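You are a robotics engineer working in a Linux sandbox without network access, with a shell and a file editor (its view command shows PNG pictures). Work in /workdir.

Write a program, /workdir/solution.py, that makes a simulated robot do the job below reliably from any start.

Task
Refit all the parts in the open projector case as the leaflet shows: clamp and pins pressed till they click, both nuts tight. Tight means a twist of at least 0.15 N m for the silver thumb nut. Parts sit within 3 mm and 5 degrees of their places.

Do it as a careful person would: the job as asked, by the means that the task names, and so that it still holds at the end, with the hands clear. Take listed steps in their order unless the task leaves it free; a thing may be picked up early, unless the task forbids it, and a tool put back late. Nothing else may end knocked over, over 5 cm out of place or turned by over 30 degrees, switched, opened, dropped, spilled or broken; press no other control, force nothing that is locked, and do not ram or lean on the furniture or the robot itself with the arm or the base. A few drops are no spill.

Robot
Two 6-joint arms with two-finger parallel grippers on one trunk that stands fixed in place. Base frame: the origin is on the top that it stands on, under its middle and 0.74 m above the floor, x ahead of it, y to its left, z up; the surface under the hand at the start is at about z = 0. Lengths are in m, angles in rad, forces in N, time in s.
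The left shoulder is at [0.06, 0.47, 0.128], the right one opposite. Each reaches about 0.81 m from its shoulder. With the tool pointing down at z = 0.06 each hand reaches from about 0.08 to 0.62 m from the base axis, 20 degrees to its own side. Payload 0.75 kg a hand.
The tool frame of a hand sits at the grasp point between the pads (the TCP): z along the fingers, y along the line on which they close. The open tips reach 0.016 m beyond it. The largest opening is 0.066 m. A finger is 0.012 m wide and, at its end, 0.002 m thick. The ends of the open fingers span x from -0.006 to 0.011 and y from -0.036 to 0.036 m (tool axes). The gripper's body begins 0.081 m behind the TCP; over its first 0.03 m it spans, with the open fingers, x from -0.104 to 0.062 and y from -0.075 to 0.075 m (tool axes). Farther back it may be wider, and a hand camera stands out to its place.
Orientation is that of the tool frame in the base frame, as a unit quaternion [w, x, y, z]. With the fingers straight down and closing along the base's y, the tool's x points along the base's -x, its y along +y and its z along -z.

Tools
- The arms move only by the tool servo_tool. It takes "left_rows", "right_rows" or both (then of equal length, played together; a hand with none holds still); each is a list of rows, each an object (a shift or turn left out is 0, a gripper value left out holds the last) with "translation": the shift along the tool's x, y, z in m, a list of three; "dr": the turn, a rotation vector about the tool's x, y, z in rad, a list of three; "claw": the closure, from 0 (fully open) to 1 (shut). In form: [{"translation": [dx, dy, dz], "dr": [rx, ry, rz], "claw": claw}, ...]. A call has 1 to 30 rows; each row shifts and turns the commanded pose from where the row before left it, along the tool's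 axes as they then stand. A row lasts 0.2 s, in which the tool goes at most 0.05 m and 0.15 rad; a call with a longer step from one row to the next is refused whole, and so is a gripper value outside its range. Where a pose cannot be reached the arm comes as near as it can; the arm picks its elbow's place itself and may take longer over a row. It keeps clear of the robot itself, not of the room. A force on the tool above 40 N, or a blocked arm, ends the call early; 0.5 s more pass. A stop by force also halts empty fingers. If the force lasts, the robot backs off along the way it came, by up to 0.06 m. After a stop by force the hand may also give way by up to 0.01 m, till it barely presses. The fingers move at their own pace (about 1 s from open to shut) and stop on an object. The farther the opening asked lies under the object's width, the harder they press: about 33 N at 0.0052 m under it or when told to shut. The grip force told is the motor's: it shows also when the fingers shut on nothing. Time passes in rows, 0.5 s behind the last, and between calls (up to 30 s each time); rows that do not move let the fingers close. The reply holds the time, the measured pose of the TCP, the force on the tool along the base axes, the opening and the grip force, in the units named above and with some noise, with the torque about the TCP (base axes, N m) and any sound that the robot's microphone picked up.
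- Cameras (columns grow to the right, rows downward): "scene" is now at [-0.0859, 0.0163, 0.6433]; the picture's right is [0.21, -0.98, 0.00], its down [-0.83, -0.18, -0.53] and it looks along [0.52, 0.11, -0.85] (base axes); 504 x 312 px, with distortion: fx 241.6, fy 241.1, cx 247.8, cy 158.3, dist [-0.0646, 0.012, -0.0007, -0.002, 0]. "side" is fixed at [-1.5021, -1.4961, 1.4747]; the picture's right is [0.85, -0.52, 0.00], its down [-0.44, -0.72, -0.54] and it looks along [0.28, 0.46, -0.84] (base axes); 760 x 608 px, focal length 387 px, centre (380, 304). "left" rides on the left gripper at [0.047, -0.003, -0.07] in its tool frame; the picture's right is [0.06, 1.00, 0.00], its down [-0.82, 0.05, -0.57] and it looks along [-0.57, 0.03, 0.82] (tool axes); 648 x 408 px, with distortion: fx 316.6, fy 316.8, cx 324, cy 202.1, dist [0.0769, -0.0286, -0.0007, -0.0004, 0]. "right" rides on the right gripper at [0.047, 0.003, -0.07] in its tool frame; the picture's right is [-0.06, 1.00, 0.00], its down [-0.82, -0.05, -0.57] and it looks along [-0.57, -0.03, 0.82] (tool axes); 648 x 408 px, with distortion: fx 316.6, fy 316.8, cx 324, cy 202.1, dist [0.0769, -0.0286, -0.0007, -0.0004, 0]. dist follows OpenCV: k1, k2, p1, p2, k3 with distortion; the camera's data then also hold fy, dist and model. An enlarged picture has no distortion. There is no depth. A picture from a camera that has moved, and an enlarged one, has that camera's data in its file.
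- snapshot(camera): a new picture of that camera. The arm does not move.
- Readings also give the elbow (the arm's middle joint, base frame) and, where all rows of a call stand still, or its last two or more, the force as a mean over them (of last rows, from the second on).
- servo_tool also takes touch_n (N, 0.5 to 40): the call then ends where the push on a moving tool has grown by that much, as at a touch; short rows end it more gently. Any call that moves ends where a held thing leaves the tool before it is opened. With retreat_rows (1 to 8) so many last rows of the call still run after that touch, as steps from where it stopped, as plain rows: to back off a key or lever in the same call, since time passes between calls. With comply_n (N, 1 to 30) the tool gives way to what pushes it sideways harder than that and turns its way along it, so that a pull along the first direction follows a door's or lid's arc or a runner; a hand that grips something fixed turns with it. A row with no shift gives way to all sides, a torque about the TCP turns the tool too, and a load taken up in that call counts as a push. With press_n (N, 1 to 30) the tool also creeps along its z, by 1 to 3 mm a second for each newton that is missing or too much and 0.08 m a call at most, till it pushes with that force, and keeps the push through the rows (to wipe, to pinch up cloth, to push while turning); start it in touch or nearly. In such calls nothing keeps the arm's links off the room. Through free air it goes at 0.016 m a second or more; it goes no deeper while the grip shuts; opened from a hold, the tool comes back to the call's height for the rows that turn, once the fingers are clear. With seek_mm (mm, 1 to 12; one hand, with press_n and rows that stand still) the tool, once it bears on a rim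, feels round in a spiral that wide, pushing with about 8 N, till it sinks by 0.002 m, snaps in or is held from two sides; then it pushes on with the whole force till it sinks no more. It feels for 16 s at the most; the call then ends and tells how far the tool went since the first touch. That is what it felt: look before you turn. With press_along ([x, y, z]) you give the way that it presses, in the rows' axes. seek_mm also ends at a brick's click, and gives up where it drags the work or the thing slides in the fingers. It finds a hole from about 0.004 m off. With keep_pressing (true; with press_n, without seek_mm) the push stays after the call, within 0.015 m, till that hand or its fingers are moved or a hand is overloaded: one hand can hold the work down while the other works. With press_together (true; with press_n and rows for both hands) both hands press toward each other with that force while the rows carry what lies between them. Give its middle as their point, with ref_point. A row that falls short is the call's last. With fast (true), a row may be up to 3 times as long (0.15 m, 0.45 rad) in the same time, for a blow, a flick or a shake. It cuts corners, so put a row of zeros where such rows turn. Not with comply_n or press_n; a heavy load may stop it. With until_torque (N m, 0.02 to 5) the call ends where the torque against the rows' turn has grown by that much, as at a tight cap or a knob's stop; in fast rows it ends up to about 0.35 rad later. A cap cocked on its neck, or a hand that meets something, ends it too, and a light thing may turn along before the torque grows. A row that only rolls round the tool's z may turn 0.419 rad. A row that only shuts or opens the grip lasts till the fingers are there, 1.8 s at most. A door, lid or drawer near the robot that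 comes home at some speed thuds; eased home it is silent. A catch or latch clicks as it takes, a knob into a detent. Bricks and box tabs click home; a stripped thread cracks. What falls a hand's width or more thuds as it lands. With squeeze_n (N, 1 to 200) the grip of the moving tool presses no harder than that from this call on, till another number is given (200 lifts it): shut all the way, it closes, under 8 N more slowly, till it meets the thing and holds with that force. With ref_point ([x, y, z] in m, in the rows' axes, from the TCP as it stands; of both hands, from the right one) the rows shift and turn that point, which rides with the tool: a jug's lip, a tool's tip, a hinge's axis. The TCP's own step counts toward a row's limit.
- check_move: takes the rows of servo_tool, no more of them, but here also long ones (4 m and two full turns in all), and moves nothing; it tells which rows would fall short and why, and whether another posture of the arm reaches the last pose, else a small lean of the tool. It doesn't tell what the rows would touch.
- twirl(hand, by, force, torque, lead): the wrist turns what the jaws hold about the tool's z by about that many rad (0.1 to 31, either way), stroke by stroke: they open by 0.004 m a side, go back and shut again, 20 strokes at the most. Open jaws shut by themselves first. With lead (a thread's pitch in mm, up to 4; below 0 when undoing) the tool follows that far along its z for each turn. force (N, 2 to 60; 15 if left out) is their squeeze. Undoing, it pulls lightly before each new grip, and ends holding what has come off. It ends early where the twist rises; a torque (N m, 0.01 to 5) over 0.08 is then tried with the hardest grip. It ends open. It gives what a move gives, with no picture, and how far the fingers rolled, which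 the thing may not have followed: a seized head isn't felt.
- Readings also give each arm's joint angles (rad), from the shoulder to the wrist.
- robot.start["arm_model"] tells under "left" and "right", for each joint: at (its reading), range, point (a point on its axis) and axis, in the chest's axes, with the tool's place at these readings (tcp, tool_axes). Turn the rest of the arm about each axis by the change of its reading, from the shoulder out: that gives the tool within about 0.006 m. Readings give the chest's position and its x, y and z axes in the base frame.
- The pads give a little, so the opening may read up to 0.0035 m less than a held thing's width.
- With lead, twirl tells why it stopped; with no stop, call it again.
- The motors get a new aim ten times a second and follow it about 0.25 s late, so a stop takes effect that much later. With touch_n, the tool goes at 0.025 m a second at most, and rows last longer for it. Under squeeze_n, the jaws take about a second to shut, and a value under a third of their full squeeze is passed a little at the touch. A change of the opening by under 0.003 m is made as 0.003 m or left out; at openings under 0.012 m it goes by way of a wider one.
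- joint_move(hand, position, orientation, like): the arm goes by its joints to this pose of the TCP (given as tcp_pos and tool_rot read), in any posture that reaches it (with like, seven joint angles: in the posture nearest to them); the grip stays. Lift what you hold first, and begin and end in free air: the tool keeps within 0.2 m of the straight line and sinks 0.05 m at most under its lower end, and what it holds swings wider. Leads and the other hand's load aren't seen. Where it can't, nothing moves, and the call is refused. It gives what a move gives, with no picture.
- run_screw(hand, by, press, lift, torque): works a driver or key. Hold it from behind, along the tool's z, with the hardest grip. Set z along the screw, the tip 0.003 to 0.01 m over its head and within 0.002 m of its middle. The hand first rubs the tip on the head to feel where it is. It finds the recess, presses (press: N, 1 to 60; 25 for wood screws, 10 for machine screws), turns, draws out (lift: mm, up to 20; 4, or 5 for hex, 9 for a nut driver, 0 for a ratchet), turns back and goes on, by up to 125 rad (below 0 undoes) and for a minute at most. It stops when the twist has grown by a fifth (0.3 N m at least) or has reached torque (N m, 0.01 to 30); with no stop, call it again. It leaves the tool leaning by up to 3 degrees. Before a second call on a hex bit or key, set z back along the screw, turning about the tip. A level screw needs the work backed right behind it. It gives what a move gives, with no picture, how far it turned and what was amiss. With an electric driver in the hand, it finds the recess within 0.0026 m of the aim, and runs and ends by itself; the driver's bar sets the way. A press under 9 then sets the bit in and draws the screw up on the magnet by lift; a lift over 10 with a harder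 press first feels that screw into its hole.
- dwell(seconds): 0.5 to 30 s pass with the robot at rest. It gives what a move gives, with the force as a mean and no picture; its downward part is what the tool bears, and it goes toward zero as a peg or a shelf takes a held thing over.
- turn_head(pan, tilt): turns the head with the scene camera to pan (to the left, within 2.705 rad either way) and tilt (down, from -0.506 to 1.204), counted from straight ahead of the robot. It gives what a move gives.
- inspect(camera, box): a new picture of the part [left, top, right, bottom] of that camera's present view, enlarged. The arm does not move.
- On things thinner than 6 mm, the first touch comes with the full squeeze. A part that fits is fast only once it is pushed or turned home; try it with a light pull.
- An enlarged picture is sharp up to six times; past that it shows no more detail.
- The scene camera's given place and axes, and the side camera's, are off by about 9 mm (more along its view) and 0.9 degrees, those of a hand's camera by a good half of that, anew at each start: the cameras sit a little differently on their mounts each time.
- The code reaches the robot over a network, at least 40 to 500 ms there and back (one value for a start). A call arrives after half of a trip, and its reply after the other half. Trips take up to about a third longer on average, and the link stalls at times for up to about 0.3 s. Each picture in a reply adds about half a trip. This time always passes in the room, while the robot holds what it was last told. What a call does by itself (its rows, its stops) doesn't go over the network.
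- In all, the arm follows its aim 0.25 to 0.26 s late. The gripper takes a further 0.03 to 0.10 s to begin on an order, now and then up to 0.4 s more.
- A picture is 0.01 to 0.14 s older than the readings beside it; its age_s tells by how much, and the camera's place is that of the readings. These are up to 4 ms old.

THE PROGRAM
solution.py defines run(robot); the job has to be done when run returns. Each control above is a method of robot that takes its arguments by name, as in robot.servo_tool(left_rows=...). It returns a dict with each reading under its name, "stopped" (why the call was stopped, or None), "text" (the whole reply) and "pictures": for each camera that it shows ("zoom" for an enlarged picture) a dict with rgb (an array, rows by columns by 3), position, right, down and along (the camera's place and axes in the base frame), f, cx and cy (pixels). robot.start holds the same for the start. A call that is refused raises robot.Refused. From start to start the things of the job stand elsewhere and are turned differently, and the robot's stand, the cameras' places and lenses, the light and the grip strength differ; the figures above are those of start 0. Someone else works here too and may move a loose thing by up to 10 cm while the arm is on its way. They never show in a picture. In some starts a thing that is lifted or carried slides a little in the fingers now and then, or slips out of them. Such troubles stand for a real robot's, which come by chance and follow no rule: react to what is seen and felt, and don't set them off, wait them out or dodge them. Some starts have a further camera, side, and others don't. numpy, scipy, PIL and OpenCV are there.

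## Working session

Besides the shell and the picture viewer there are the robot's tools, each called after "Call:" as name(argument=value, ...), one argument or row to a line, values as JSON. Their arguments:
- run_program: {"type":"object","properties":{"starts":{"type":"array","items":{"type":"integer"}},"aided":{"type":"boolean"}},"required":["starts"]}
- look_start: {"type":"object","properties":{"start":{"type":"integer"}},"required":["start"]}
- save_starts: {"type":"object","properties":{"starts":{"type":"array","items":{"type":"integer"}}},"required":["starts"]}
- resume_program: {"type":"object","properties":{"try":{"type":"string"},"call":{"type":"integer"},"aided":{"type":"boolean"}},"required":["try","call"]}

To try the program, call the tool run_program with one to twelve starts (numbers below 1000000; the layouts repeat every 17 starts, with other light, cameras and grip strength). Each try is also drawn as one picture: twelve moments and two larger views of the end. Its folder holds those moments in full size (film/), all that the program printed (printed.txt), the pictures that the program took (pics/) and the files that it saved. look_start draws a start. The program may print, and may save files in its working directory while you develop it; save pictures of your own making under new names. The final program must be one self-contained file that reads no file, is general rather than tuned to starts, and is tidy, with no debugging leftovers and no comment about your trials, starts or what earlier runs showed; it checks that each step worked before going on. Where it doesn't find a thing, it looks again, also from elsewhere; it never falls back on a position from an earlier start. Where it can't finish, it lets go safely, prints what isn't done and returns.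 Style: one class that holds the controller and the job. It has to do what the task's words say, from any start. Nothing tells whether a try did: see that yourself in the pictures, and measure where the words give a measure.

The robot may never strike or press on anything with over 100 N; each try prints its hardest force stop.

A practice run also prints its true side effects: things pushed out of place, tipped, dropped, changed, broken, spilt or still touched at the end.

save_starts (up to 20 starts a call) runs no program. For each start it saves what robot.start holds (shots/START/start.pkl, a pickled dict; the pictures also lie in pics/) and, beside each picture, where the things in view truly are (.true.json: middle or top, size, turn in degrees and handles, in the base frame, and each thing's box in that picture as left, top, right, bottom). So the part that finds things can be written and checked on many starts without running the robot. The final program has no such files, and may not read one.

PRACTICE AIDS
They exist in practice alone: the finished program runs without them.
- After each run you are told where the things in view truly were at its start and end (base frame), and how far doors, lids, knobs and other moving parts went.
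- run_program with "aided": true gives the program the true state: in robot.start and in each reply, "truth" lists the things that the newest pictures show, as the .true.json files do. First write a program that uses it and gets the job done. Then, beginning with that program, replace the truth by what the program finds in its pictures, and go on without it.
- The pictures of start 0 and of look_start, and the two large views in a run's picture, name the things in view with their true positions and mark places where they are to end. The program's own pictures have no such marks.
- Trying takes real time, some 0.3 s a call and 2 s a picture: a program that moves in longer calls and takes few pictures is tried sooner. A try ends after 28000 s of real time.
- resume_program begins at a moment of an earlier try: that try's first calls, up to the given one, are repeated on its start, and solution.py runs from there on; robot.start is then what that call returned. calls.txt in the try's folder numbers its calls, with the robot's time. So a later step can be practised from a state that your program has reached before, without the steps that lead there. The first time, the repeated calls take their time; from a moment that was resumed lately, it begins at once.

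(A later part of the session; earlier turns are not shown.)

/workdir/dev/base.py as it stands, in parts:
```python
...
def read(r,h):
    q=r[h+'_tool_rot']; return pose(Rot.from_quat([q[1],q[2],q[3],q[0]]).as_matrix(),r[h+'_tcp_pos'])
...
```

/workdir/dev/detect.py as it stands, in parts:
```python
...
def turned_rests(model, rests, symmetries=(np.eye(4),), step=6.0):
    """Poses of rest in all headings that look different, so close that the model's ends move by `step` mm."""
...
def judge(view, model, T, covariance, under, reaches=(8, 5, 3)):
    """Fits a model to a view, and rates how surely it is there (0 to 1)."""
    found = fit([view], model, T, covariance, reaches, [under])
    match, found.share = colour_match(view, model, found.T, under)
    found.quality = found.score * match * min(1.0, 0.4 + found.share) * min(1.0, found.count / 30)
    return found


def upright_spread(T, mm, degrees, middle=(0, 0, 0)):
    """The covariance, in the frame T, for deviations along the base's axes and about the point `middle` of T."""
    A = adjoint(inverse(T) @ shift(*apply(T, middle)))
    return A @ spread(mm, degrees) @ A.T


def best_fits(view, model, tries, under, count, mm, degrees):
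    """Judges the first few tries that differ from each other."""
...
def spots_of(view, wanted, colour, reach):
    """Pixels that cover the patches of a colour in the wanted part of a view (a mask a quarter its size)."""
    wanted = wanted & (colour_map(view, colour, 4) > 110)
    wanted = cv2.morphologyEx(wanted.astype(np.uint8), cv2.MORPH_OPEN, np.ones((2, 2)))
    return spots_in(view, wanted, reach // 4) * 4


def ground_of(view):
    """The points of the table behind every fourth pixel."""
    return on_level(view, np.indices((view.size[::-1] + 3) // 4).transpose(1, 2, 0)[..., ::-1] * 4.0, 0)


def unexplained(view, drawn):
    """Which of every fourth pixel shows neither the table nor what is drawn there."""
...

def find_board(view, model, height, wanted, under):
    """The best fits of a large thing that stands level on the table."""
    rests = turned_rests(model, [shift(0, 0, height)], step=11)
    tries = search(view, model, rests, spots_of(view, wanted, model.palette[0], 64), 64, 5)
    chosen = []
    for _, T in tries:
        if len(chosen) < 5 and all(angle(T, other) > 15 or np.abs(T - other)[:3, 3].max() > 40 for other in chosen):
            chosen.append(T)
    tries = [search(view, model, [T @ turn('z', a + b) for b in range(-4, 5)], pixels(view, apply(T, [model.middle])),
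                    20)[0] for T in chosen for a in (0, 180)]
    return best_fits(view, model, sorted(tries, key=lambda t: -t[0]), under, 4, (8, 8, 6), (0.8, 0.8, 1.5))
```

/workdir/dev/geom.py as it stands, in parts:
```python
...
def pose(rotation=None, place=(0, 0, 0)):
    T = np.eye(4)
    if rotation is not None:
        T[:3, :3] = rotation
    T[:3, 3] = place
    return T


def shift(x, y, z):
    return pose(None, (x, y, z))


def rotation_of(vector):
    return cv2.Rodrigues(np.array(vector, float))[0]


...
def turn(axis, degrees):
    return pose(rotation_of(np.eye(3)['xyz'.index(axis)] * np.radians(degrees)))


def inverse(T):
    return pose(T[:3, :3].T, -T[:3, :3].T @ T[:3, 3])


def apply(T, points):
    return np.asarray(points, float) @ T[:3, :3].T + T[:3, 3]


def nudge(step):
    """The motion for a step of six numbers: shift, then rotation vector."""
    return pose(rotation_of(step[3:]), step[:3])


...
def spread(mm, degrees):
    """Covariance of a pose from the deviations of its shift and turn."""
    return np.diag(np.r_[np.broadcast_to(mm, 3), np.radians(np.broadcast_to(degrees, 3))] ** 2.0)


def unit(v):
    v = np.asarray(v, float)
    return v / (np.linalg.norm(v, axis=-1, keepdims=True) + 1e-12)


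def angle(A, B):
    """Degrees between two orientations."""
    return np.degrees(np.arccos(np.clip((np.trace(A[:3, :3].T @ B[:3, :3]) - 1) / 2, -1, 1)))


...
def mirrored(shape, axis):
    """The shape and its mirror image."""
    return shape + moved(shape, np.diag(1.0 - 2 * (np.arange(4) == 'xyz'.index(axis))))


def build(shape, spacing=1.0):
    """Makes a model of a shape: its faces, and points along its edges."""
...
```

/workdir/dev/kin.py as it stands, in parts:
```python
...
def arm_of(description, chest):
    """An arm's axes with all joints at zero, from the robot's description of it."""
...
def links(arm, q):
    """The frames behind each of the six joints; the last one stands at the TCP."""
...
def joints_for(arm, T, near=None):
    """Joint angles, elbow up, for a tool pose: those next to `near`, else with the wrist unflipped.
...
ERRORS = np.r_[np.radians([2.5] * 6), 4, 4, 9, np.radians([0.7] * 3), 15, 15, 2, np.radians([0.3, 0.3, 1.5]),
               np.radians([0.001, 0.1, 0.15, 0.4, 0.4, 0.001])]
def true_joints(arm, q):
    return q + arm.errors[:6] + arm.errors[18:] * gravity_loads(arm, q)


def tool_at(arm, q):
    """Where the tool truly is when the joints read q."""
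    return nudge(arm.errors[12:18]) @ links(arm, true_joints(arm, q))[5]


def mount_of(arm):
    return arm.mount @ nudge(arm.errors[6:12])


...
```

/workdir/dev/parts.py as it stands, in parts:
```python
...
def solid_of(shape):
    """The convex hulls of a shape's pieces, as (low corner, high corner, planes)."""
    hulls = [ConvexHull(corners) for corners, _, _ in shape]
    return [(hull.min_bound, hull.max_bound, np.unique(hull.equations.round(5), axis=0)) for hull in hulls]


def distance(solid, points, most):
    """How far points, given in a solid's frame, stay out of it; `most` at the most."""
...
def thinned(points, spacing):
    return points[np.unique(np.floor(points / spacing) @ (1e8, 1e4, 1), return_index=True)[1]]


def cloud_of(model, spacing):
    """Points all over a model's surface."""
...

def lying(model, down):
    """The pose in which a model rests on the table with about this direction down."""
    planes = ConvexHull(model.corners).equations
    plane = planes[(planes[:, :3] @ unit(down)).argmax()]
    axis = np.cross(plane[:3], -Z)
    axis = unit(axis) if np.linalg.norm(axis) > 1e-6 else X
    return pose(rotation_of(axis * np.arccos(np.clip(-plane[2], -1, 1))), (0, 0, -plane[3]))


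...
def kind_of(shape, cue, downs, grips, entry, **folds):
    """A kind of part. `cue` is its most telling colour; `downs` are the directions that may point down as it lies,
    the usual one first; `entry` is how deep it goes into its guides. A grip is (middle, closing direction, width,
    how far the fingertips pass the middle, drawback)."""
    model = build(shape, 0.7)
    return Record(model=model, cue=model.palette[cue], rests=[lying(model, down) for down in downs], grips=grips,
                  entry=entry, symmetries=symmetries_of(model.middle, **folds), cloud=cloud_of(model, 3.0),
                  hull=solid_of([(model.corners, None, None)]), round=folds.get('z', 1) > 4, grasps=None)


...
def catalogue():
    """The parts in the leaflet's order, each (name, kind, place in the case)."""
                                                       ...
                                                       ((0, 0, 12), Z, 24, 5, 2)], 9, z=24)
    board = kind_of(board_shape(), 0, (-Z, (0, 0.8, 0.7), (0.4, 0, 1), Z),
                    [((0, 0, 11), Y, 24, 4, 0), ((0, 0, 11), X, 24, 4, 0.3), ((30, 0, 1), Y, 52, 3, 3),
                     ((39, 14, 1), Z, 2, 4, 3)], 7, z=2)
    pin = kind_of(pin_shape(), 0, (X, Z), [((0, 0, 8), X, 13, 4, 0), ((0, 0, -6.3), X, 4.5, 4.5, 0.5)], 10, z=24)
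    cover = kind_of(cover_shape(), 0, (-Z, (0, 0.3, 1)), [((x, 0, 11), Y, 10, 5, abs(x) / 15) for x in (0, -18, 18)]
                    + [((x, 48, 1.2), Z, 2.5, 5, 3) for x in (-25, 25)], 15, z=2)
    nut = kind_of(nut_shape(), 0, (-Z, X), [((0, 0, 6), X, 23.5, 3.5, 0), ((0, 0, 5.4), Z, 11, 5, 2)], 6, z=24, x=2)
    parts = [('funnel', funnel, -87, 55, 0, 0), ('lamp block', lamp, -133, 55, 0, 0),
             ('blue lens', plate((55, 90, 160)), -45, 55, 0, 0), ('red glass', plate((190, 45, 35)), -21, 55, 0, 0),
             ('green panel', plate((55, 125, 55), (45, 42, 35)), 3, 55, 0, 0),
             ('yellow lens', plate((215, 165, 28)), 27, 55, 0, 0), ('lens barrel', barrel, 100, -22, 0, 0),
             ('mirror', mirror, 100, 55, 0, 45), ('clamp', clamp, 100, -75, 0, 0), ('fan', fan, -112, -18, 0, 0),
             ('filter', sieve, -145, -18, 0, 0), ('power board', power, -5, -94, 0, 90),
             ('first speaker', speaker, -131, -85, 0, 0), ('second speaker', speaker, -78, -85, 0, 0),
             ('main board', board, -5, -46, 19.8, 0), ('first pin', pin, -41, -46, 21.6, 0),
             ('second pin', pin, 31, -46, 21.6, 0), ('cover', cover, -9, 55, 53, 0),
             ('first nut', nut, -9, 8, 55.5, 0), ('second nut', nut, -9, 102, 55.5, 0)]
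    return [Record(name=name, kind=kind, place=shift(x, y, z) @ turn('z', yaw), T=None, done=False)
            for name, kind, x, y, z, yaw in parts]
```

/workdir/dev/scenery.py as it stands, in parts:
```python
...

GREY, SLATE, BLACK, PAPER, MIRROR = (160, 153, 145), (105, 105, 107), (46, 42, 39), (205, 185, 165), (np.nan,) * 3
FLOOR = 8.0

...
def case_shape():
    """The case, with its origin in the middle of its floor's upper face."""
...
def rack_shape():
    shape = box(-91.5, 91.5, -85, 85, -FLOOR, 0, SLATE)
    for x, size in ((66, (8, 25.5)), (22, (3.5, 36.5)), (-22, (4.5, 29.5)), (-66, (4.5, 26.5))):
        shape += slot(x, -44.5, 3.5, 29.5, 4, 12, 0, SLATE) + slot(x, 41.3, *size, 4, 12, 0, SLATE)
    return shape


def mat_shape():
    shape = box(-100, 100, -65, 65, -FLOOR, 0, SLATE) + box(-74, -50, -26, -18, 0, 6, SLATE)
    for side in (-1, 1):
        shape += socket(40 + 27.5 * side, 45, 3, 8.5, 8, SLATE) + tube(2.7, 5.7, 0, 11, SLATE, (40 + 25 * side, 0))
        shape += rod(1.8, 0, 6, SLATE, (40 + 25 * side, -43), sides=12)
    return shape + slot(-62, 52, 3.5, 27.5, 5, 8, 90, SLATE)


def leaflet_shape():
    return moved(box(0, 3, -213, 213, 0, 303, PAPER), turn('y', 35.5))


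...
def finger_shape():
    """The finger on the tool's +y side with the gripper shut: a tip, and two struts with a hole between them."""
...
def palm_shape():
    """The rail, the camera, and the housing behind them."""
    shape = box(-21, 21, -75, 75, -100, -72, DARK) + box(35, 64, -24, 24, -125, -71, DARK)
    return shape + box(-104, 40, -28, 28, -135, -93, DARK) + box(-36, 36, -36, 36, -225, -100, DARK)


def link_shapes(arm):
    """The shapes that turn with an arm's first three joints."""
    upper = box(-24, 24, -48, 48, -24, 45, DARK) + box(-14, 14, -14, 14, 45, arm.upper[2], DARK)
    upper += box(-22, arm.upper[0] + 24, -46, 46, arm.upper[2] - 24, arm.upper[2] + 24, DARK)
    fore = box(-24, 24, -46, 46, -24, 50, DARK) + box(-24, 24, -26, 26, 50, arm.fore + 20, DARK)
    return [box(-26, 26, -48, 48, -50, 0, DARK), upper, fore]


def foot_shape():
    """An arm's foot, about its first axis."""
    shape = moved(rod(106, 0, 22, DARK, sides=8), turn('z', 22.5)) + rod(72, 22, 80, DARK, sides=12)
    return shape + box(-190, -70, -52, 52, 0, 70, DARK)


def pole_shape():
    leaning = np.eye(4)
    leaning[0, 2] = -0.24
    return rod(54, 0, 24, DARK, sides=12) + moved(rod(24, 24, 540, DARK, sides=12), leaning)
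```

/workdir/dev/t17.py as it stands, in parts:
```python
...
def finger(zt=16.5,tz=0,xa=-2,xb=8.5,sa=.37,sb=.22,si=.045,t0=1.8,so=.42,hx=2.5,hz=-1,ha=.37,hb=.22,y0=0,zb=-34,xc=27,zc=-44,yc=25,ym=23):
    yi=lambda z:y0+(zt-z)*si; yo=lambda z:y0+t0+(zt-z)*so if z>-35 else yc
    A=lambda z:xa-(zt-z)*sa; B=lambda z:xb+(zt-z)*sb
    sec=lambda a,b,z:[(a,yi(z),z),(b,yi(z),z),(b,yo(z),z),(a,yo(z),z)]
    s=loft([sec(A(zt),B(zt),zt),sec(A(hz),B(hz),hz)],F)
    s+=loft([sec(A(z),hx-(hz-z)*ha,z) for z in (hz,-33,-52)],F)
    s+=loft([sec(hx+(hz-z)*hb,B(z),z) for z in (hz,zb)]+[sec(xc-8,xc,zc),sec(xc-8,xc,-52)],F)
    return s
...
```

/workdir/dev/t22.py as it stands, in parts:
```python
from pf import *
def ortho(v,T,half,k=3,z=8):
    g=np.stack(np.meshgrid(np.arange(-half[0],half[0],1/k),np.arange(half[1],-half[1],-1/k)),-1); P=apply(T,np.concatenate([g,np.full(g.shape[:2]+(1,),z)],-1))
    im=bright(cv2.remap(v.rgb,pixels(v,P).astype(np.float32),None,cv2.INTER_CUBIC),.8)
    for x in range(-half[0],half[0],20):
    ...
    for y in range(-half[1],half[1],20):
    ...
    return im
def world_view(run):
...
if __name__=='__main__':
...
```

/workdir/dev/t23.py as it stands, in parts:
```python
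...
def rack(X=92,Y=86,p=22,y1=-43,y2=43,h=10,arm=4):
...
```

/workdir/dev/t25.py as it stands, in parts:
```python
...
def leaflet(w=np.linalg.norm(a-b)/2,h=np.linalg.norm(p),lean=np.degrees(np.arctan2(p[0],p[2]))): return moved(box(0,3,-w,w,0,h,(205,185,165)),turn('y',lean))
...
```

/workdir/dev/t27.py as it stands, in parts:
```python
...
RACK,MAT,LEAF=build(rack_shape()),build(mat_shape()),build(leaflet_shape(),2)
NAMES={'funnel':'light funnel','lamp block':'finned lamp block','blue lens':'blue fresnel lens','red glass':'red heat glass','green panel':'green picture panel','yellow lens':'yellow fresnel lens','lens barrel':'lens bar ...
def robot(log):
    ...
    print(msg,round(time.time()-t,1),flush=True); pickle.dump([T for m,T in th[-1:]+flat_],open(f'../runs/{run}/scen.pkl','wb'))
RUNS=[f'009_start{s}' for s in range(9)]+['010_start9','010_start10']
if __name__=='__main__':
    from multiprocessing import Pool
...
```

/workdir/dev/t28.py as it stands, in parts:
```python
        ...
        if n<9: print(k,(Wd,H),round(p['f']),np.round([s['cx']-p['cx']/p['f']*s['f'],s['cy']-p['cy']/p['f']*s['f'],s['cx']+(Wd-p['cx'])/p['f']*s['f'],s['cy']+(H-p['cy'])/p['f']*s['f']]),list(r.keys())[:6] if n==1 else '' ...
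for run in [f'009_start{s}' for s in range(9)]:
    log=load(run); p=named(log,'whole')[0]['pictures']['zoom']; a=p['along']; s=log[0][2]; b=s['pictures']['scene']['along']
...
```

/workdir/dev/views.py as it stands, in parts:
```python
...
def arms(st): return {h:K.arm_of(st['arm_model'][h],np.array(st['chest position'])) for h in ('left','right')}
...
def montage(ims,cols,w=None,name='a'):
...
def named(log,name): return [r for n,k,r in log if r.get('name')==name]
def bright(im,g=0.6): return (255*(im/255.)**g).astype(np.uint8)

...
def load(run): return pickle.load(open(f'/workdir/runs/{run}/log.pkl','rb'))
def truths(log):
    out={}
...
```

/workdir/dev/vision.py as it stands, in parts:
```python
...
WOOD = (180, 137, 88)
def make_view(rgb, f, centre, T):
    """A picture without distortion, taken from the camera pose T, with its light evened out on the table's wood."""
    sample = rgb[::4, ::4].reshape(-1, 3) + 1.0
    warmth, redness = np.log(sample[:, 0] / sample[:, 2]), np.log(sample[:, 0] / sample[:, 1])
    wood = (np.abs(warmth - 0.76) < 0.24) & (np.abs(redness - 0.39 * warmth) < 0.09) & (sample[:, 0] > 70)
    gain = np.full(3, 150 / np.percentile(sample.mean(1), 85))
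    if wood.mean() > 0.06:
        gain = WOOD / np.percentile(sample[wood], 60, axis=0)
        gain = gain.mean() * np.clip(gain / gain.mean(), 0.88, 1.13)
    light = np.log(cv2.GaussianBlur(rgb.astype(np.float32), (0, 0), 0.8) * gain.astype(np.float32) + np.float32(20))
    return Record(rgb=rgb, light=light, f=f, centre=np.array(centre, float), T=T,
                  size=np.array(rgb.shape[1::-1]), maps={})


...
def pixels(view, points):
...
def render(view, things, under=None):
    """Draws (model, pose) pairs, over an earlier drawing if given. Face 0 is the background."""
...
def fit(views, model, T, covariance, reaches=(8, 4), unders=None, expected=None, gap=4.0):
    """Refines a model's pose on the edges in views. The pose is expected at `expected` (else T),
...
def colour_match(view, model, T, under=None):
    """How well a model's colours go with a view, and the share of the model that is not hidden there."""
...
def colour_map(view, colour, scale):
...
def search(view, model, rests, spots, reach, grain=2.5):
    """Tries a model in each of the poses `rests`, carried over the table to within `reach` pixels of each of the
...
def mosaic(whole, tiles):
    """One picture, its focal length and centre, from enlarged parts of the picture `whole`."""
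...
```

```bash
cd /workdir/dev; cat > job1.py <<'E'
from detect import *
from kin import *


# ---------------------------------------------------------------- the controller and the job

DOWN = np.diag([-1.0, 1, -1, 1])
OPEN = 66.0
FRICTION = np.radians([0.16, 0.8, 0.3, 0.15, 0.07, 0.08])
SAG = np.radians([0, 0.65, 0.3, 0, 0, 0])
NO_POINTS = np.zeros((0, 3))


class Trouble(Exception):
    """A step did not work. The job looks again and goes on from what it then finds."""


def camera_of(picture):
    u, _, v = np.linalg.svd(np.array([picture['right'], picture['down'], picture['along']]).T)
    return pose(u @ v, np.array(picture['position']) * 1000)


def tool_of(reading, hand):
    rotation = Rotation.from_quat(np.roll(reading[f'{hand}_tool_rot'], -1)).as_matrix()
    return pose(rotation, np.array(reading[f'{hand}_tcp_pos']) * 1000)


def thing_of(shape, T=None, spacing=5.0):
    model = build(shape)
    return Record(model=model, cloud=cloud_of(model, spacing), solid=solid_of(shape), T=T)


def levelled(T, height):
    return shift(*T[:2, 3], height) @ turn('z', np.degrees(np.arctan2(T[1, 0], T[0, 0])))


class Refitter:
    """Refits the projector's parts. Lengths are in mm, and all poses in the base frame unless said otherwise."""

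    def __init__(self, robot):
        self.robot, self.random = robot, np.random.default_rng(1)
        self.parts = catalogue()
        self.case, self.leaflet = thing_of(case_shape()), thing_of(leaflet_shape(), spacing=12)
        self.rack, self.mat = thing_of(rack_shape()), thing_of(mat_shape())
        self.finger, self.palm = thing_of(finger_shape()), thing_of(palm_shape(), spacing=10)
        self.other_finger = build(mirrored(finger_shape(), 'y')[len(finger_shape()):])
        self.arms = [self.new_arm(hand) for hand in ('left', 'right')]
        self.fixtures = [thing_of(pole_shape(), np.eye(4), 12)] + [arm.foot for arm in self.arms]
        self.walls, self.strange, self.phantoms = [], NO_POINTS, []
        self.scene, self.overview = None, None
        self.note(robot.start)

    def new_arm(self, hand):
        start = self.robot.start
        arm = arm_of(start['arm_model'][hand], np.array(start['chest position']))
        arm.hand, arm.command = hand, tool_of(start, hand)
        arm.mount = inverse(arm.command) @ camera_of(start['pictures'][hand])
        arm.errors, arm.covariance, arm.sightings = np.zeros(len(ERRORS)), np.diag(ERRORS ** 2), []
        arm.limbs = [thing_of(shape, spacing=14) for shape in link_shapes(arm)]
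        arm.foot = thing_of(foot_shape(), shift(*arm.shoulder[:2], 0), 8)
        arm.sag, arm.sense, arm.adrift, arm.part, arm.hold = SAG.copy(), np.zeros(6), True, None, None
        return arm

    def other(self, arm):
        return self.arms[arm is self.arms[0]]

    def call(self, control, **arguments):
        reply = getattr(self.robot, control)(**arguments)
        if 'time_s' in reply:
            self.note(reply)
        return reply

    def note(self, reading):
        for arm in self.arms:
            angles = np.array(reading[f'{arm.hand}_joint angles'])[arm.used]
            finer = joints_for(arm, tool_of(reading, arm.hand), angles)
            arm.q = angles if finer is None or np.abs(finer - angles).max() > 0.02 else finer
            arm.gap = reading[f'{arm.hand}_finger_gap'] * 1000
            if arm.part:
                arm.part.T = tool_at(arm, arm.q) @ arm.hold

    # ------------------------------------------------------------ looking

    def snap(self, camera, T, points=None):
        """A picture from a camera that stands at T, enlarged around the points if there are any."""
        lens = self.robot.start['pictures'][camera]
        size = np.array(lens['rgb'].shape[1::-1])
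        low, high = np.zeros(2), size
        if points is not None:
            p = apply(inverse(T), points)
            p = np.clip(p[:, :2] / np.maximum(p[:, 2:], 1), -1.4, 1.4)
            squared = (p ** 2).sum(1, keepdims=True)
            k1, k2 = lens.get('dist', (0, 0))[:2]
            uv = p * (1 + k1 * squared + k2 * squared ** 2) * lens['f'] + (lens['cx'], lens['cy'])
            share = np.clip(((np.ptp(uv, axis=0) + 16) / size).max(), 1 / 6 if camera == 'scene' else 0.4, 1)
            low = np.clip((uv.min(0) + uv.max(0) - size * share) / 2, 0, size * (1 - share))
            high = low + size * share
        picture = self.call('inspect', camera=camera, box=[int(v) for v in (*low, *high)])['pictures']['zoom']
        return make_view(picture['rgb'], picture['f'], (picture['cx'] - 0.5, picture['cy'] - 0.5), T)

    def hand_view(self, arm, points=None):
        view = self.snap(arm.hand, tool_at(arm, arm.q) @ mount_of(arm), points)
        view.arm = arm
        return view

    def scene_view(self, points):
        return self.snap('scene', self.scene, points)

    def whole_view(self):
        """A sharp picture of all that the scene camera sees."""
        height, width = self.robot.start['pictures']['scene']['rgb'].shape[:2]
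        boxes = [(0, 0, width, height)] + [(i * width // 4, j * height // 4, (i + 1) * width // 4, (j + 1) * height // 4)
                                           for j in range(4) for i in range(4)]
        whole, *tiles = [self.call('inspect', camera='scene', box=list(b))['pictures']['zoom'] for b in boxes]
        return make_view(*mosaic(whole, tiles), camera_of(whole) if self.scene is None else self.scene)

    def fingers(self, T, gap):
        return [(self.finger.model, T @ shift(0, gap / 2, 0)), (self.other_finger, T @ shift(0, -gap / 2, 0))]

    def limbs(self, arm, q):
        """An arm's limbs and palm with their poses."""
        frames = [nudge(arm.errors[12:18]) @ T for T in links(arm, true_joints(arm, q))]
        return list(zip(arm.limbs, frames)) + [(self.palm, frames[5])]

    def drawing(self, view, without=()):
        """All known things that may hide something in a view."""
        things = [self.case, self.leaflet, *self.fixtures]
        shown = [(thing.model, thing.T) for thing in things if thing.T is not None and thing not in without]
        shown += [(part.kind.model, part.T) for part in self.parts if part.T is not None and part not in without]
        for arm in self.arms:
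            shown += self.fingers(tool_at(arm, arm.q), arm.gap)
            if view.arm is not arm:
                shown += [(limb.model, T) for limb, T in self.limbs(arm, arm.q)]
        return render(view, shown)

    def wanted(self, view, under):
        """Where a view shows something on the table that is not known yet."""
        mats = [(mat.model, mat.T) for mat in (self.rack, self.mat) if mat.T is not None]
        return unexplained(view, render(view, mats, under)) & self.on_table(ground_of(view), -25)

    def on_table(self, points, margin=0):
        inside = (points[..., 0] > -60) & (np.linalg.norm(points, axis=-1) < 1000) & (points[..., 1] > -620)
        for normal, offset in self.walls:
            inside &= points @ normal < offset - margin
        return inside

    def support(self, point):
        """The height of the flat surface under a point."""
        for thing in (self.case, self.mat, self.rack):
            if thing.T is not None and (np.abs(apply(inverse(thing.T), point)) < thing.model.corners.max(0))[:2].all():
                return FLOOR
        return 0.0

    # ------------------------------------------------------------ taking stock

    def survey(self):
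        """Finds the case, the walls, the parts and whatever else stands in the way."""
        for pan, tilt in ((0.2, 0.95), (0.45, 0.9), (-0.1, 0.9)):
            self.call('turn_head', pan=pan, tilt=tilt)
            self.scene, view = None, None
            view = self.whole_view()
            if self.take_stock(view):
                return
        raise Trouble('the case is not to be seen')

    def take_stock(self, view):
        under = self.drawing(view)
        found = find_board(view, self.case.model, FLOOR, self.wanted(view, under), under)
        if not found or found[0].quality < 0.4:
            return False
        seen = judge(view, self.case.model, found[0].T, spread((10, 10, 15), 1.5), under, (12, 8, 5, 3)).T
        self.case.T = levelled(seen, FLOOR)
        self.scene = view.T = self.case.T @ inverse(seen) @ view.T
        self.overview, self.walls = view, walls_in(view)
        under = self.drawing(view)
        found = find_board(view, self.leaflet.model, 0, unexplained(view, under), under, facing=50)
        if found and found[0].quality > 0.3:
            self.leaflet.T = found[0].T
        self.find_parts(view, [part for part in self.parts if part.kind.entry >= 20])
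        self.find_mats(view)
        self.find_parts(view, self.parts)
        self.mark_strange(view)
        return True

    def find_mats(self, view):
        """Finds the rack by the plates that stand in it, and the flat mat."""
        under, guesses = self.drawing(view), []
        for part in [part for part in self.parts if part.T is not None][:3]:
            guesses += [levelled(part.T, FLOOR) @ turn('z', yaw) @ shift(x, y, 0)
                        for yaw in (0, 180) for x in (-66, -22, 22, 66) for y in (44.5, -41.3)]
        guesses.sort(key=lambda T: -colour_match(view, self.rack.model, T, under)[0])
        found = best_fits(view, self.rack.model, [(0, T) for T in guesses], under, 4, (4, 4, 2), (0.5, 0.5, 3))
        if found and found[0].quality > 0.2:
            self.rack.T = levelled(found[0].T, FLOOR)
        found = find_board(view, self.mat.model, FLOOR, self.wanted(view, under), under)
        if found and found[0].quality > 0.3:
            self.mat.T = levelled(fit([view], self.mat.model, found[0].T, spread((5, 5, 0.3), (0.1, 0.1, 1)), (5, 3),
                                      [under], levelled(found[0].T, FLOOR)).T, FLOOR)

    def find_parts(self, view, parts, fallen=False):
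        """Looks in a view for those of the parts whose place is not known; for fallen ones in every pose of rest."""
        parts = [part for part in parts if part.T is None]
        under = self.drawing(view)
        wanted, offers = self.wanted(view, under), []
        for kind in {id(part.kind): part.kind for part in parts}.values():
            rests = turned_rests(kind.model, kind.rests if fallen else kind.rests[:1], kind.symmetries)
            tries = search(view, kind.model, rests, spots_of(view, wanted, kind.cue, 24), 24, kind.grain)
            tries = [(score, self.raised(view, kind, T)) for score, T in tries]
            offers += [(kind, found) for found in best_fits(view, kind.model, tries, under, 12, 5, 7)]
        offers.sort(key=lambda offer: -offer[1].quality * offer[0].model.radius ** 0.2)
        for kind, found in offers:
            part = next((part for part in parts if part.kind is kind and part.T is None), None)
            if part and found.quality > 0.2 and self.possible(kind, found.T):
                found = judge(view, kind.model, found.T, spread(2, 3), under, (4, 3))
                if found.quality > 0.25 and found.share > 0.3:
                    part.T, part.quality = self.rested(view, kind, found, under).T, found.quality
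                    under = render(view, [(kind.model, part.T)], under)

    def raised(self, view, kind, T):
        """A pose on the table, moved toward the camera till it rests on what lies there."""
        middle = apply(T, kind.model.middle)
        return shift(*(view.T[:3, 3] - middle) * self.support(middle) / (view.T[2, 3] - middle[2])) @ T

    def possible(self, kind, T):
        """Whether a part may lie so: not within another thing, nor where it was looked for in vain."""
        middle = apply(T, kind.model.middle)
        if any(other is kind and np.linalg.norm(middle - place) < 10 for other, place in self.phantoms):
            return False
        cloud = apply(T, kind.cloud)
        return self.on_table(middle) and -16 < cloud[:, 2].min() < 75 and all(
            distance(part.kind.solid, apply(inverse(part.T), cloud), 1) > -4
            and distance(kind.solid, apply(inverse(T) @ part.T, part.kind.cloud), 1) > -4
            for part in self.parts if part.T is not None)

    def rested(self, view, kind, found, under):
        """A fit, made again with the part flat on its support if the view allows that."""
        middle = apply(found.T, kind.model.middle)
        for rest in kind.rests:
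            ups = [S[:3, :3] @ rest[2, :3] for S in kind.symmetries]
            up = found.T[:3, :3] @ max(ups, key=lambda u: found.T[2, :3] @ u)
            if up[2] > 0.975:
                sideways = up @ found.T[:3, 2] if kind.round else 0
                up = up if not kind.round or abs(sideways) > 0.9 else \
                    unit(Z + (sideways - found.T[2, 2]) * found.T[:3, 2])
                T = shift(*middle) @ pose(rotation_of(np.cross(up, Z))) @ shift(*-middle) @ found.T
                drop = apply(T, kind.model.corners)[:, 2].min() - self.support(middle)
                T = shift(*(middle - view.T[:3, 3]) * drop / (view.T[2, 3] - middle[2])) @ T
                flat = judge(view, kind.model, T, upright_spread(T, (2, 2, 0.3), (0.4, 0.4, 3), kind.model.middle),
                             under, (4, 3))
                if abs(drop) < 0.03 * np.linalg.norm(middle - view.T[:3, 3]) and flat.quality > 0.93 * found.quality:
                    return flat
        return found

    def mark_strange(self, view):
        """Takes all that is not known on the table to be as high as the view allows."""
        wanted = cv2.morphologyEx(self.wanted(view, self.drawing(view)).astype(np.uint8), cv2.MORPH_OPEN, np.ones((5, 5)))
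        ground = ground_of(view)
        points, columns = [NO_POINTS], thinned(ground[(wanted > 0) & self.on_table(ground, 25)], 8)
        for height in range(0, 130, 8):
            u, v = np.clip(pixels(view, columns + (0, 0, height)) / 4, 0, np.array(wanted.shape[::-1]) - 1).astype(int).T
            columns = columns[wanted[v, u] > 0]
            points.append(columns + (0, 0, height))
        self.strange = np.concatenate(points)
E
cat >> detect.py <<'E'


def walls_in(view):
    """The table's far edges, ahead and to the left, as (outward normal, distance): walls may stand there."""
    ground, wood, walls = ground_of(view).reshape(-1, 3), colour_map(view, WOOD, 4).ravel() > 128, []
    points = thinned(ground[wood & (np.linalg.norm(ground, axis=1) < 1400)], 6)
    for heading in (0, 90):
        edges = []
        for degrees in np.arange(heading - 8, heading + 8.1, 0.5):
            normal = turn('z', degrees)[:3, 0]
            counts = np.histogram(points @ normal, np.arange(500, 1101, 3))[0]
            drop = np.convolve(counts, np.r_[-np.ones(5), np.ones(5)], 'valid')
            beyond = np.cumsum(counts[::-1])[::-1][5:len(drop) + 5]
            k = (drop - 0.3 * beyond).argmax()
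            edges.append(((drop - 0.3 * beyond)[k], normal, 515.0 + 3 * k))
        walls.append(max(edges, key=lambda edge: edge[0])[1:])
    return walls
E
python - <<'E'
s=open('detect.py').read()
s=s.replace('''def find_board(view, model, height, wanted, under):
    """The best fits of a large thing that stands level on the table."""
    rests = turned_rests(model, [shift(0, 0, height)], step=11)
''','''def find_board(view, model, height, wanted, under, facing=180):
    """The best fits of a large thing that stands level on the table, turned by `facing` degrees at the most."""
    rests = [T for T in turned_rests(model, [shift(0, 0, height)], step=11) if angle(T, np.eye(4)) <= facing]
''').replace("len(chosen) < 5 and","len(chosen) < 8 and").replace("for T in chosen for a in (0, 180)]","for T in chosen for a in (0, 180) if a <= facing]").replace("under, 4, (8, 8, 6)","under, 6, (8, 8, 6)")
open('detect.py','w').write(s)
s=open('vision.py').read()
s=s.replace("maps={})","maps={}, arm=None)")
open('vision.py','w').write(s)
s=open('parts.py').read()
s=s.replace("hull=solid_of([(model.corners, None, None)]), round=","solid=solid_of(shape), grain=min(2.5, model.radius / 12),\n                  round=")
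s=s.replace("return [Record(name=name","return [Thing(name=name").replace("T=None, done=False)","T=None, done=False, quality=0)")
s=s.replace('''def lying(''','''class Thing(Record):
    """A record that is equal only to itself."""
    __eq__, __ne__, __hash__ = object.__eq__, object.__ne__, object.__hash__


def lying(''').replace("    return Record(model=model, cue","    return Thing(model=model, cue")
open('parts.py','w').write(s)
s=open('job1.py').read()
s=s.replace("return Record(model=model, cloud","return Thing(model=model, cloud").replace("{id(part.kind): part.kind for part in parts}.values()","dict.fromkeys(part.kind for part in parts)").replace("            self.scene, view = None, None\n","")
open('job1.py','w').write(s)
s=open('scenery.py').read()
s=s.replace("FLOOR = 8.0","FLOOR = 8.0").replace("GREY, SLATE, BLACK, PAPER, MIRROR = (160, 153, 145), (105, 105, 107)","GREY, SLATE, BLACK, PAPER, MIRROR = (160, 153, 145), (96, 94, 94)")
open('scenery.py','w').write(s)
E
cat > t29.py <<'E'
from views import *
from job1 import *
import sys
NAMES={'funnel':'light funnel','lamp block':'finned lamp block','blue lens':'blue fresnel lens','red glass':'red heat glass','green panel':'green picture panel','yellow lens':'yellow fresnel lens','lens barrel':'lens barrel','mirror':'orange folding mirror','fan':'cooling fan','filter':'white air filter','power board':'brown power board','first speaker':'round speaker','second speaker':'round speaker','main board':'green main board','cover':'optics cover'}
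def picture(J,v):
    im=bright(v.rgb,.75)
    for p in pixels(v,J.strange[J.strange[:,2]==0]): cv2.circle(im,tuple(p.astype(int).tolist()),2,(255,0,255),-1)
    for t in (J.leaflet,J.rack,J.mat):
        if t.T is not None: cv2.polylines(im,[cv2.convexHull(pixels(v,apply(t.T,t.model.corners)).astype(np.int32))],True,(0,255,255),2)
    for n,d in J.walls:
        e=pixels(v,[n*d+np.cross(n,Z)*s*(1 if n[1]>.5 else -1) for s in (-100 if n[1]>.5 else -500,800)]).astype(int); cv2.line(im,tuple(e[0].tolist()),tuple(e[1].tolist()),(255,255,0),2)
    for p in J.parts:
        if p.T is not None:
            uv=pixels(v,apply(p.T,p.kind.model.corners)); cv2.polylines(im,[cv2.convexHull(uv.astype(np.int32))],True,(0,255,0),2)
            if p.kind.entry<20: cv2.putText(im,p.name.split()[-1 if p.kind.round else 0][:4],(int(uv[:,0].min()),int(uv[:,1].min())-4),0,.8,(255,255,255),2)
    uv=pixels(v,np.array([(60,650,0),(740,650,0),(740,-450,0),(60,-450,0)])); lo=np.maximum(uv.min(0),0).astype(int); hi=uv.max(0).astype(int)
    return cv2.resize(im[lo[1]:hi[1],lo[0]:hi[0]],(900,400),interpolation=cv2.INTER_AREA)
def one(run):
    log=load(run); J=Refitter(Record(start=log[0][2])); J.note(named(log,'whole')[0]['state']); v=scene_view(log); t=time.time(); J.take_stock(v)
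    tr=truths(log); c=[x for x in tr if 'case' in x['name']][0]; dy=(np.degrees(np.arctan2(J.case.T[1,0],J.case.T[0,0]))-c['yaw']+180)%360-180
    B=shift(*(np.array(c['centre'][:2])*1000),0)@turn('z',-dy)@shift(*-J.case.T[:2,3],0); msg=f'{run} {time.time()-t:.0f}s walls {[int(w[1]) for w in J.walls]} '+''.join(n for n,x in zip('LRM',(J.leaflet,J.rack,J.mat)) if x.T is None)
    for p in J.parts:
        if p.T is None: msg+=f' NO {p.name};'; continue
        if p.name in NAMES:
            m=apply(B@p.T,p.kind.model.middle); e=[(np.linalg.norm(m-np.array(x['centre'])*1000),x) for x in tr if x['name']==NAMES[p.name]]
            if not e: msg+=f' ghost? {p.name} {p.quality:.2f};'; continue
            d,x=min(e,key=lambda e:e[0]); per=360/max(1,sum(abs(S[2,2]-1)<1e-3 for S in p.kind.symmetries)); a=(np.degrees(np.arctan2((B@p.T)[1,0],(B@p.T)[0,0]))-x['yaw']+per/2)%per-per/2
            if d>9 or (abs(a)>8 and 'power' not in p.name) or p.quality<.4: msg+=f' {p.name} d{d:.0f} a{a:.0f} q{p.quality:.2f};'
        else: msg+=f' {p.name[-3:]} {p.quality:.2f} z{apply(p.T,p.kind.model.corners)[:,2].min():.0f};'
    print(msg,flush=True); return picture(J,v)
RUNS=[f'009_start{s}' for s in range(9)]+['010_start9','010_start10']
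if __name__=='__main__':
    from multiprocessing import Pool
    ims=Pool(2).map(one,[RUNS[int(a)] for a in sys.argv[1:]] or RUNS); montage(ims[:6],2); montage(ims[6:] or ims,2,name='b')
E
export OMP_NUM_THREADS=1 OPENBLAS_NUM_THREADS=1; time python t29.py
```

```text
009_start2 18s walls [1085, 1085]  blue lens d13 a-1 q0.53; red glass d13 a-2 q0.52; green panel d13 a-1 q0.50; yellow lens d13 a-1 q0.59; mirror d13 a-1 q0.81; amp 0.35 z-1; fan d929 a-71 q0.28; filter d963 a-27 q0.45; power board d1344 a-33 q0.28; pin 0.56 z-0; pin 0.54 z0; nut 0.71 z0; nut 0.48 z-0;
009_start0 19s walls [1085, 1085]  lamp block d267 a-2 q0.27; blue lens d12 a-1 q0.57; red glass d13 a-1 q0.53; green panel d12 a-1 q0.56; yellow lens d12 a-1 q0.54; mirror d12 a-1 q0.77; amp 0.44 z-1; filter d516 a-2 q0.52; NO power board; pin 0.53 z0; pin 0.45 z0; nut 0.57 z0; nut 0.53 z7;
009_start3 16s walls [1085, 1085]  lamp block d390 a-77 q0.28; blue lens d10 a-0 q0.54; red glass d11 a0 q0.51; green panel d10 a-0 q0.56; yellow lens d11 a1 q0.57; mirror d11 a0 q0.80; amp 0.39 z-3; filter d587 a5 q0.36; second speaker d4 a6 q0.40; pin 0.56 z-1; pin 0.48 z-0; nut 0.68 z0; nut 0.36 z-3;
009_start1 19s walls [1082, 1085]  lamp block d1087 a-124 q0.31; red glass d12 a-2 q0.53; yellow lens d11 a-1 q0.52; mirror d12 a-0 q0.71; amp 0.34 z-5; filter d1243 a61 q0.33; power board d9 a-122 q0.37; pin 0.73 z8; pin 0.41 z0; nut 0.68 z2; nut 0.61 z0;
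009_start4 19s walls [1085, 1085]  blue lens d11 a-0 q0.58; red glass d11 a-1 q0.53; green panel d10 a-1 q0.55; yellow lens d11 a-1 q0.56; lens barrel d262 a-108 q0.29; mirror d11 a-0 q0.74; amp 0.39 z-2; filter d1064 a-36 q0.37; NO power board; pin 0.59 z-0; pin 0.48 z-0; nut 0.61 z0; nut 0.59 z-0;
009_start6 19s walls [1085, 1076]  blue lens d10 a-0 q0.55; red glass d11 a-0 q0.44; green panel d10 a-0 q0.50; yellow lens d11 a0 q0.48; mirror d11 a0 q0.79; amp 0.46 z0; filter d525 a49 q0.50; pin 0.51 z-0; pin 0.39 z-0; nut 0.62 z0; nut 0.64 z0;
009_start5 20s walls [1061, 1085]  blue lens d11 a-0 q0.55; red glass d12 a-0 q0.51; green panel d11 a-0 q0.54; yellow lens d12 a0 q0.51; mirror d13 a-1 q0.78; amp 0.39 z-2; fan d380 a-77 q0.44; filter d1070 a-46 q0.35; second speaker d3 a-6 q0.38; pin 0.54 z-0; pin 0.57 z0; nut 0.60 z0; nut 0.45 z-0;
009_start7 21s walls [1085, 1085]  lamp block d6 a178 q0.49; blue lens d12 a-0 q0.56; red glass d12 a-1 q0.45; green panel d12 a-1 q0.52; yellow lens d13 a-0 q0.54; lens barrel d17 a-5 q0.44; mirror d13 a-1 q0.79; amp 0.36 z-7; fan d585 a87 q0.48; filter d670 a-3 q0.39; first speaker d4 a-1 q0.40; pin 0.55 z-0; pin 0.40 z-0; nut 0.65 z0; nut 0.54 z0;
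010_start10 18s walls [1085, 1082]  funnel d1053 a-23 q0.34; lamp block d278 a8 q0.43; blue lens d10 a-0 q0.55; red glass d11 a-1 q0.52; green panel d10 a-0 q0.51; yellow lens d11 a1 q0.53; mirror d11 a0 q0.71; amp 0.76 z-0; filter d1051 a-28 q0.38; power board d502 a-57 q0.26; second speaker d3 a-7 q0.39; pin 0.56 z-0; pin 0.50 z-0; nut 0.59 z2; nut 0.51 z0;multiprocessing.pool.RemoteTraceback: 
"""
Traceback (most recent call last):
  File "/workdir/dev/t29.py", line 20, in one
    tr=truths(log); c=[x for x in tr if 'case' in x['name']][0]; dy=(np.degrees(np.arctan2(J.case.T[1,0],J.case.T[0,0]))-c['yaw']+180)%360-180
                                                                                           ~~~~~~~~^^^^^
TypeError: 'NoneType' object is not subscriptable
"""

The above exception was the direct cause of the following exception:

Traceback (most recent call last):
  File "/workdir/dev/t29.py", line 34, in <module>
    ims=Pool(2).map(one,[RUNS[int(a)] for a in sys.argv[1:]] or RUNS); montage(ims[:6],2); montage(ims[6:] or ims,2,name='b')
TypeError: 'NoneType' object is not subscriptable

real	1m46.277s
user	3m11.661s
sys	0m1.391s
```

```bash
cd /workdir/dev; cat > t30.py <<'E'
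from t29 import *
from t22 import world_view
def one(run):
    v,W,log=world_view(run); J=Refitter(Record(start=log[0][2])); J.note(named(log,'whole')[0]['state']); J.case.T=W; under=J.drawing(v)
    tr=truths(log); c=[x for x in tr if 'case' in x['name']][0]; dy=(np.degrees(np.arctan2(W[1,0],W[0,0]))-c['yaw']+180)%360-180
    B=inverse(shift(*(np.array(c['centre'][:2])*1000),0)@turn('z',-dy)@shift(*-W[:2,3],0)); out={}; ims=[]
    for p in J.parts:
        if p.name in('funnel','lamp block','fan','filter','lens barrel','first speaker'):
            x=[x for x in tr if x['name']==NAMES[p.name]]
            if not x: continue
            x=x[0]; T=B@shift(*np.array(x['centre'])*1000)@turn('z',x['yaw'])@shift(*-p.kind.model.middle)
            r=judge(v,p.kind.model,T,spread(4,6),under,(12,8,5,3)); out[p.name]='%.2f*%.2f'%(r.score,colour_match(v,p.kind.model,r.T,under)[0])
    print(run,out,flush=True)
    return np.hstack([cv2.resize(v.rgb,(504,312),interpolation=cv2.INTER_AREA),cv2.cvtColor(cv2.resize(colour_map(v,WOOD,4),(504,312)),cv2.COLOR_GRAY2RGB)])
from multiprocessing import Pool
ims=Pool(2).map(one,RUNS); montage([ims[i] for i in (0,1,2,3,7,9)],2)
E
export OMP_NUM_THREADS=1 OPENBLAS_NUM_THREADS=1; time python t30.py
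```

```text
009_start2 {'funnel': '0.85*0.65', 'lamp block': '0.67*0.71', 'lens barrel': '0.77*0.82', 'fan': '0.65*0.62', 'filter': '0.80*0.84', 'first speaker': '0.63*0.70'}
009_start0 {'funnel': '0.79*0.63', 'lamp block': '0.72*0.63', 'lens barrel': '0.72*0.83', 'fan': '0.61*0.78', 'filter': '0.68*0.91', 'first speaker': '0.69*0.78'}
009_start3 {'funnel': '0.76*0.66', 'lamp block': '0.69*0.68', 'lens barrel': '0.76*0.72', 'fan': '0.72*0.67', 'filter': '0.70*0.91', 'first speaker': '0.71*0.73'}
009_start1 {'funnel': '0.75*0.65', 'lamp block': '0.64*0.59', 'lens barrel': '0.79*0.83', 'fan': '0.69*0.86', 'filter': '0.69*0.90', 'first speaker': '0.67*0.81'}
009_start4 {'funnel': '0.78*0.65', 'lamp block': '0.67*0.70', 'lens barrel': '0.69*0.92', 'fan': '0.60*0.80', 'filter': '0.64*0.88', 'first speaker': '0.72*0.80'}
009_start6 {'funnel': '0.81*0.86', 'lamp block': '0.69*0.67', 'lens barrel': '0.68*0.82', 'fan': '0.86*0.82', 'filter': '0.69*0.89', 'first speaker': '0.65*0.75'}
009_start5 {'funnel': '0.73*0.65', 'lamp block': '0.62*0.73', 'lens barrel': '0.71*0.88', 'fan': '0.66*0.62', 'filter': '0.74*0.84', 'first speaker': '0.58*0.70'}
009_start7 {'funnel': '0.75*0.69', 'lamp block': '0.69*0.69', 'lens barrel': '0.74*0.89', 'fan': '0.56*0.67', 'filter': '0.69*0.85', 'first speaker': '0.58*0.71'}
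009_start8 {'funnel': '0.86*0.65', 'lamp block': '0.69*0.66', 'lens barrel': '0.82*0.64', 'fan': '0.66*0.73', 'filter': '0.70*0.85', 'first speaker': '0.71*0.74'}
010_start10 {'funnel': '0.76*0.60', 'lamp block': '0.66*0.62', 'lens barrel': '0.80*0.92', 'fan': '0.63*0.64', 'filter': '0.67*0.86', 'first speaker': '0.67*0.69'}
010_start9 {'funnel': '0.67*0.68', 'lamp block': '0.64*0.67', 'lens barrel': '0.85*0.75', 'fan': '0.65*0.74', 'filter': '0.71*0.93', 'first speaker': '0.60*0.72'}
real	0m14.407s
user	0m26.680s
sys	0m0.384s
```

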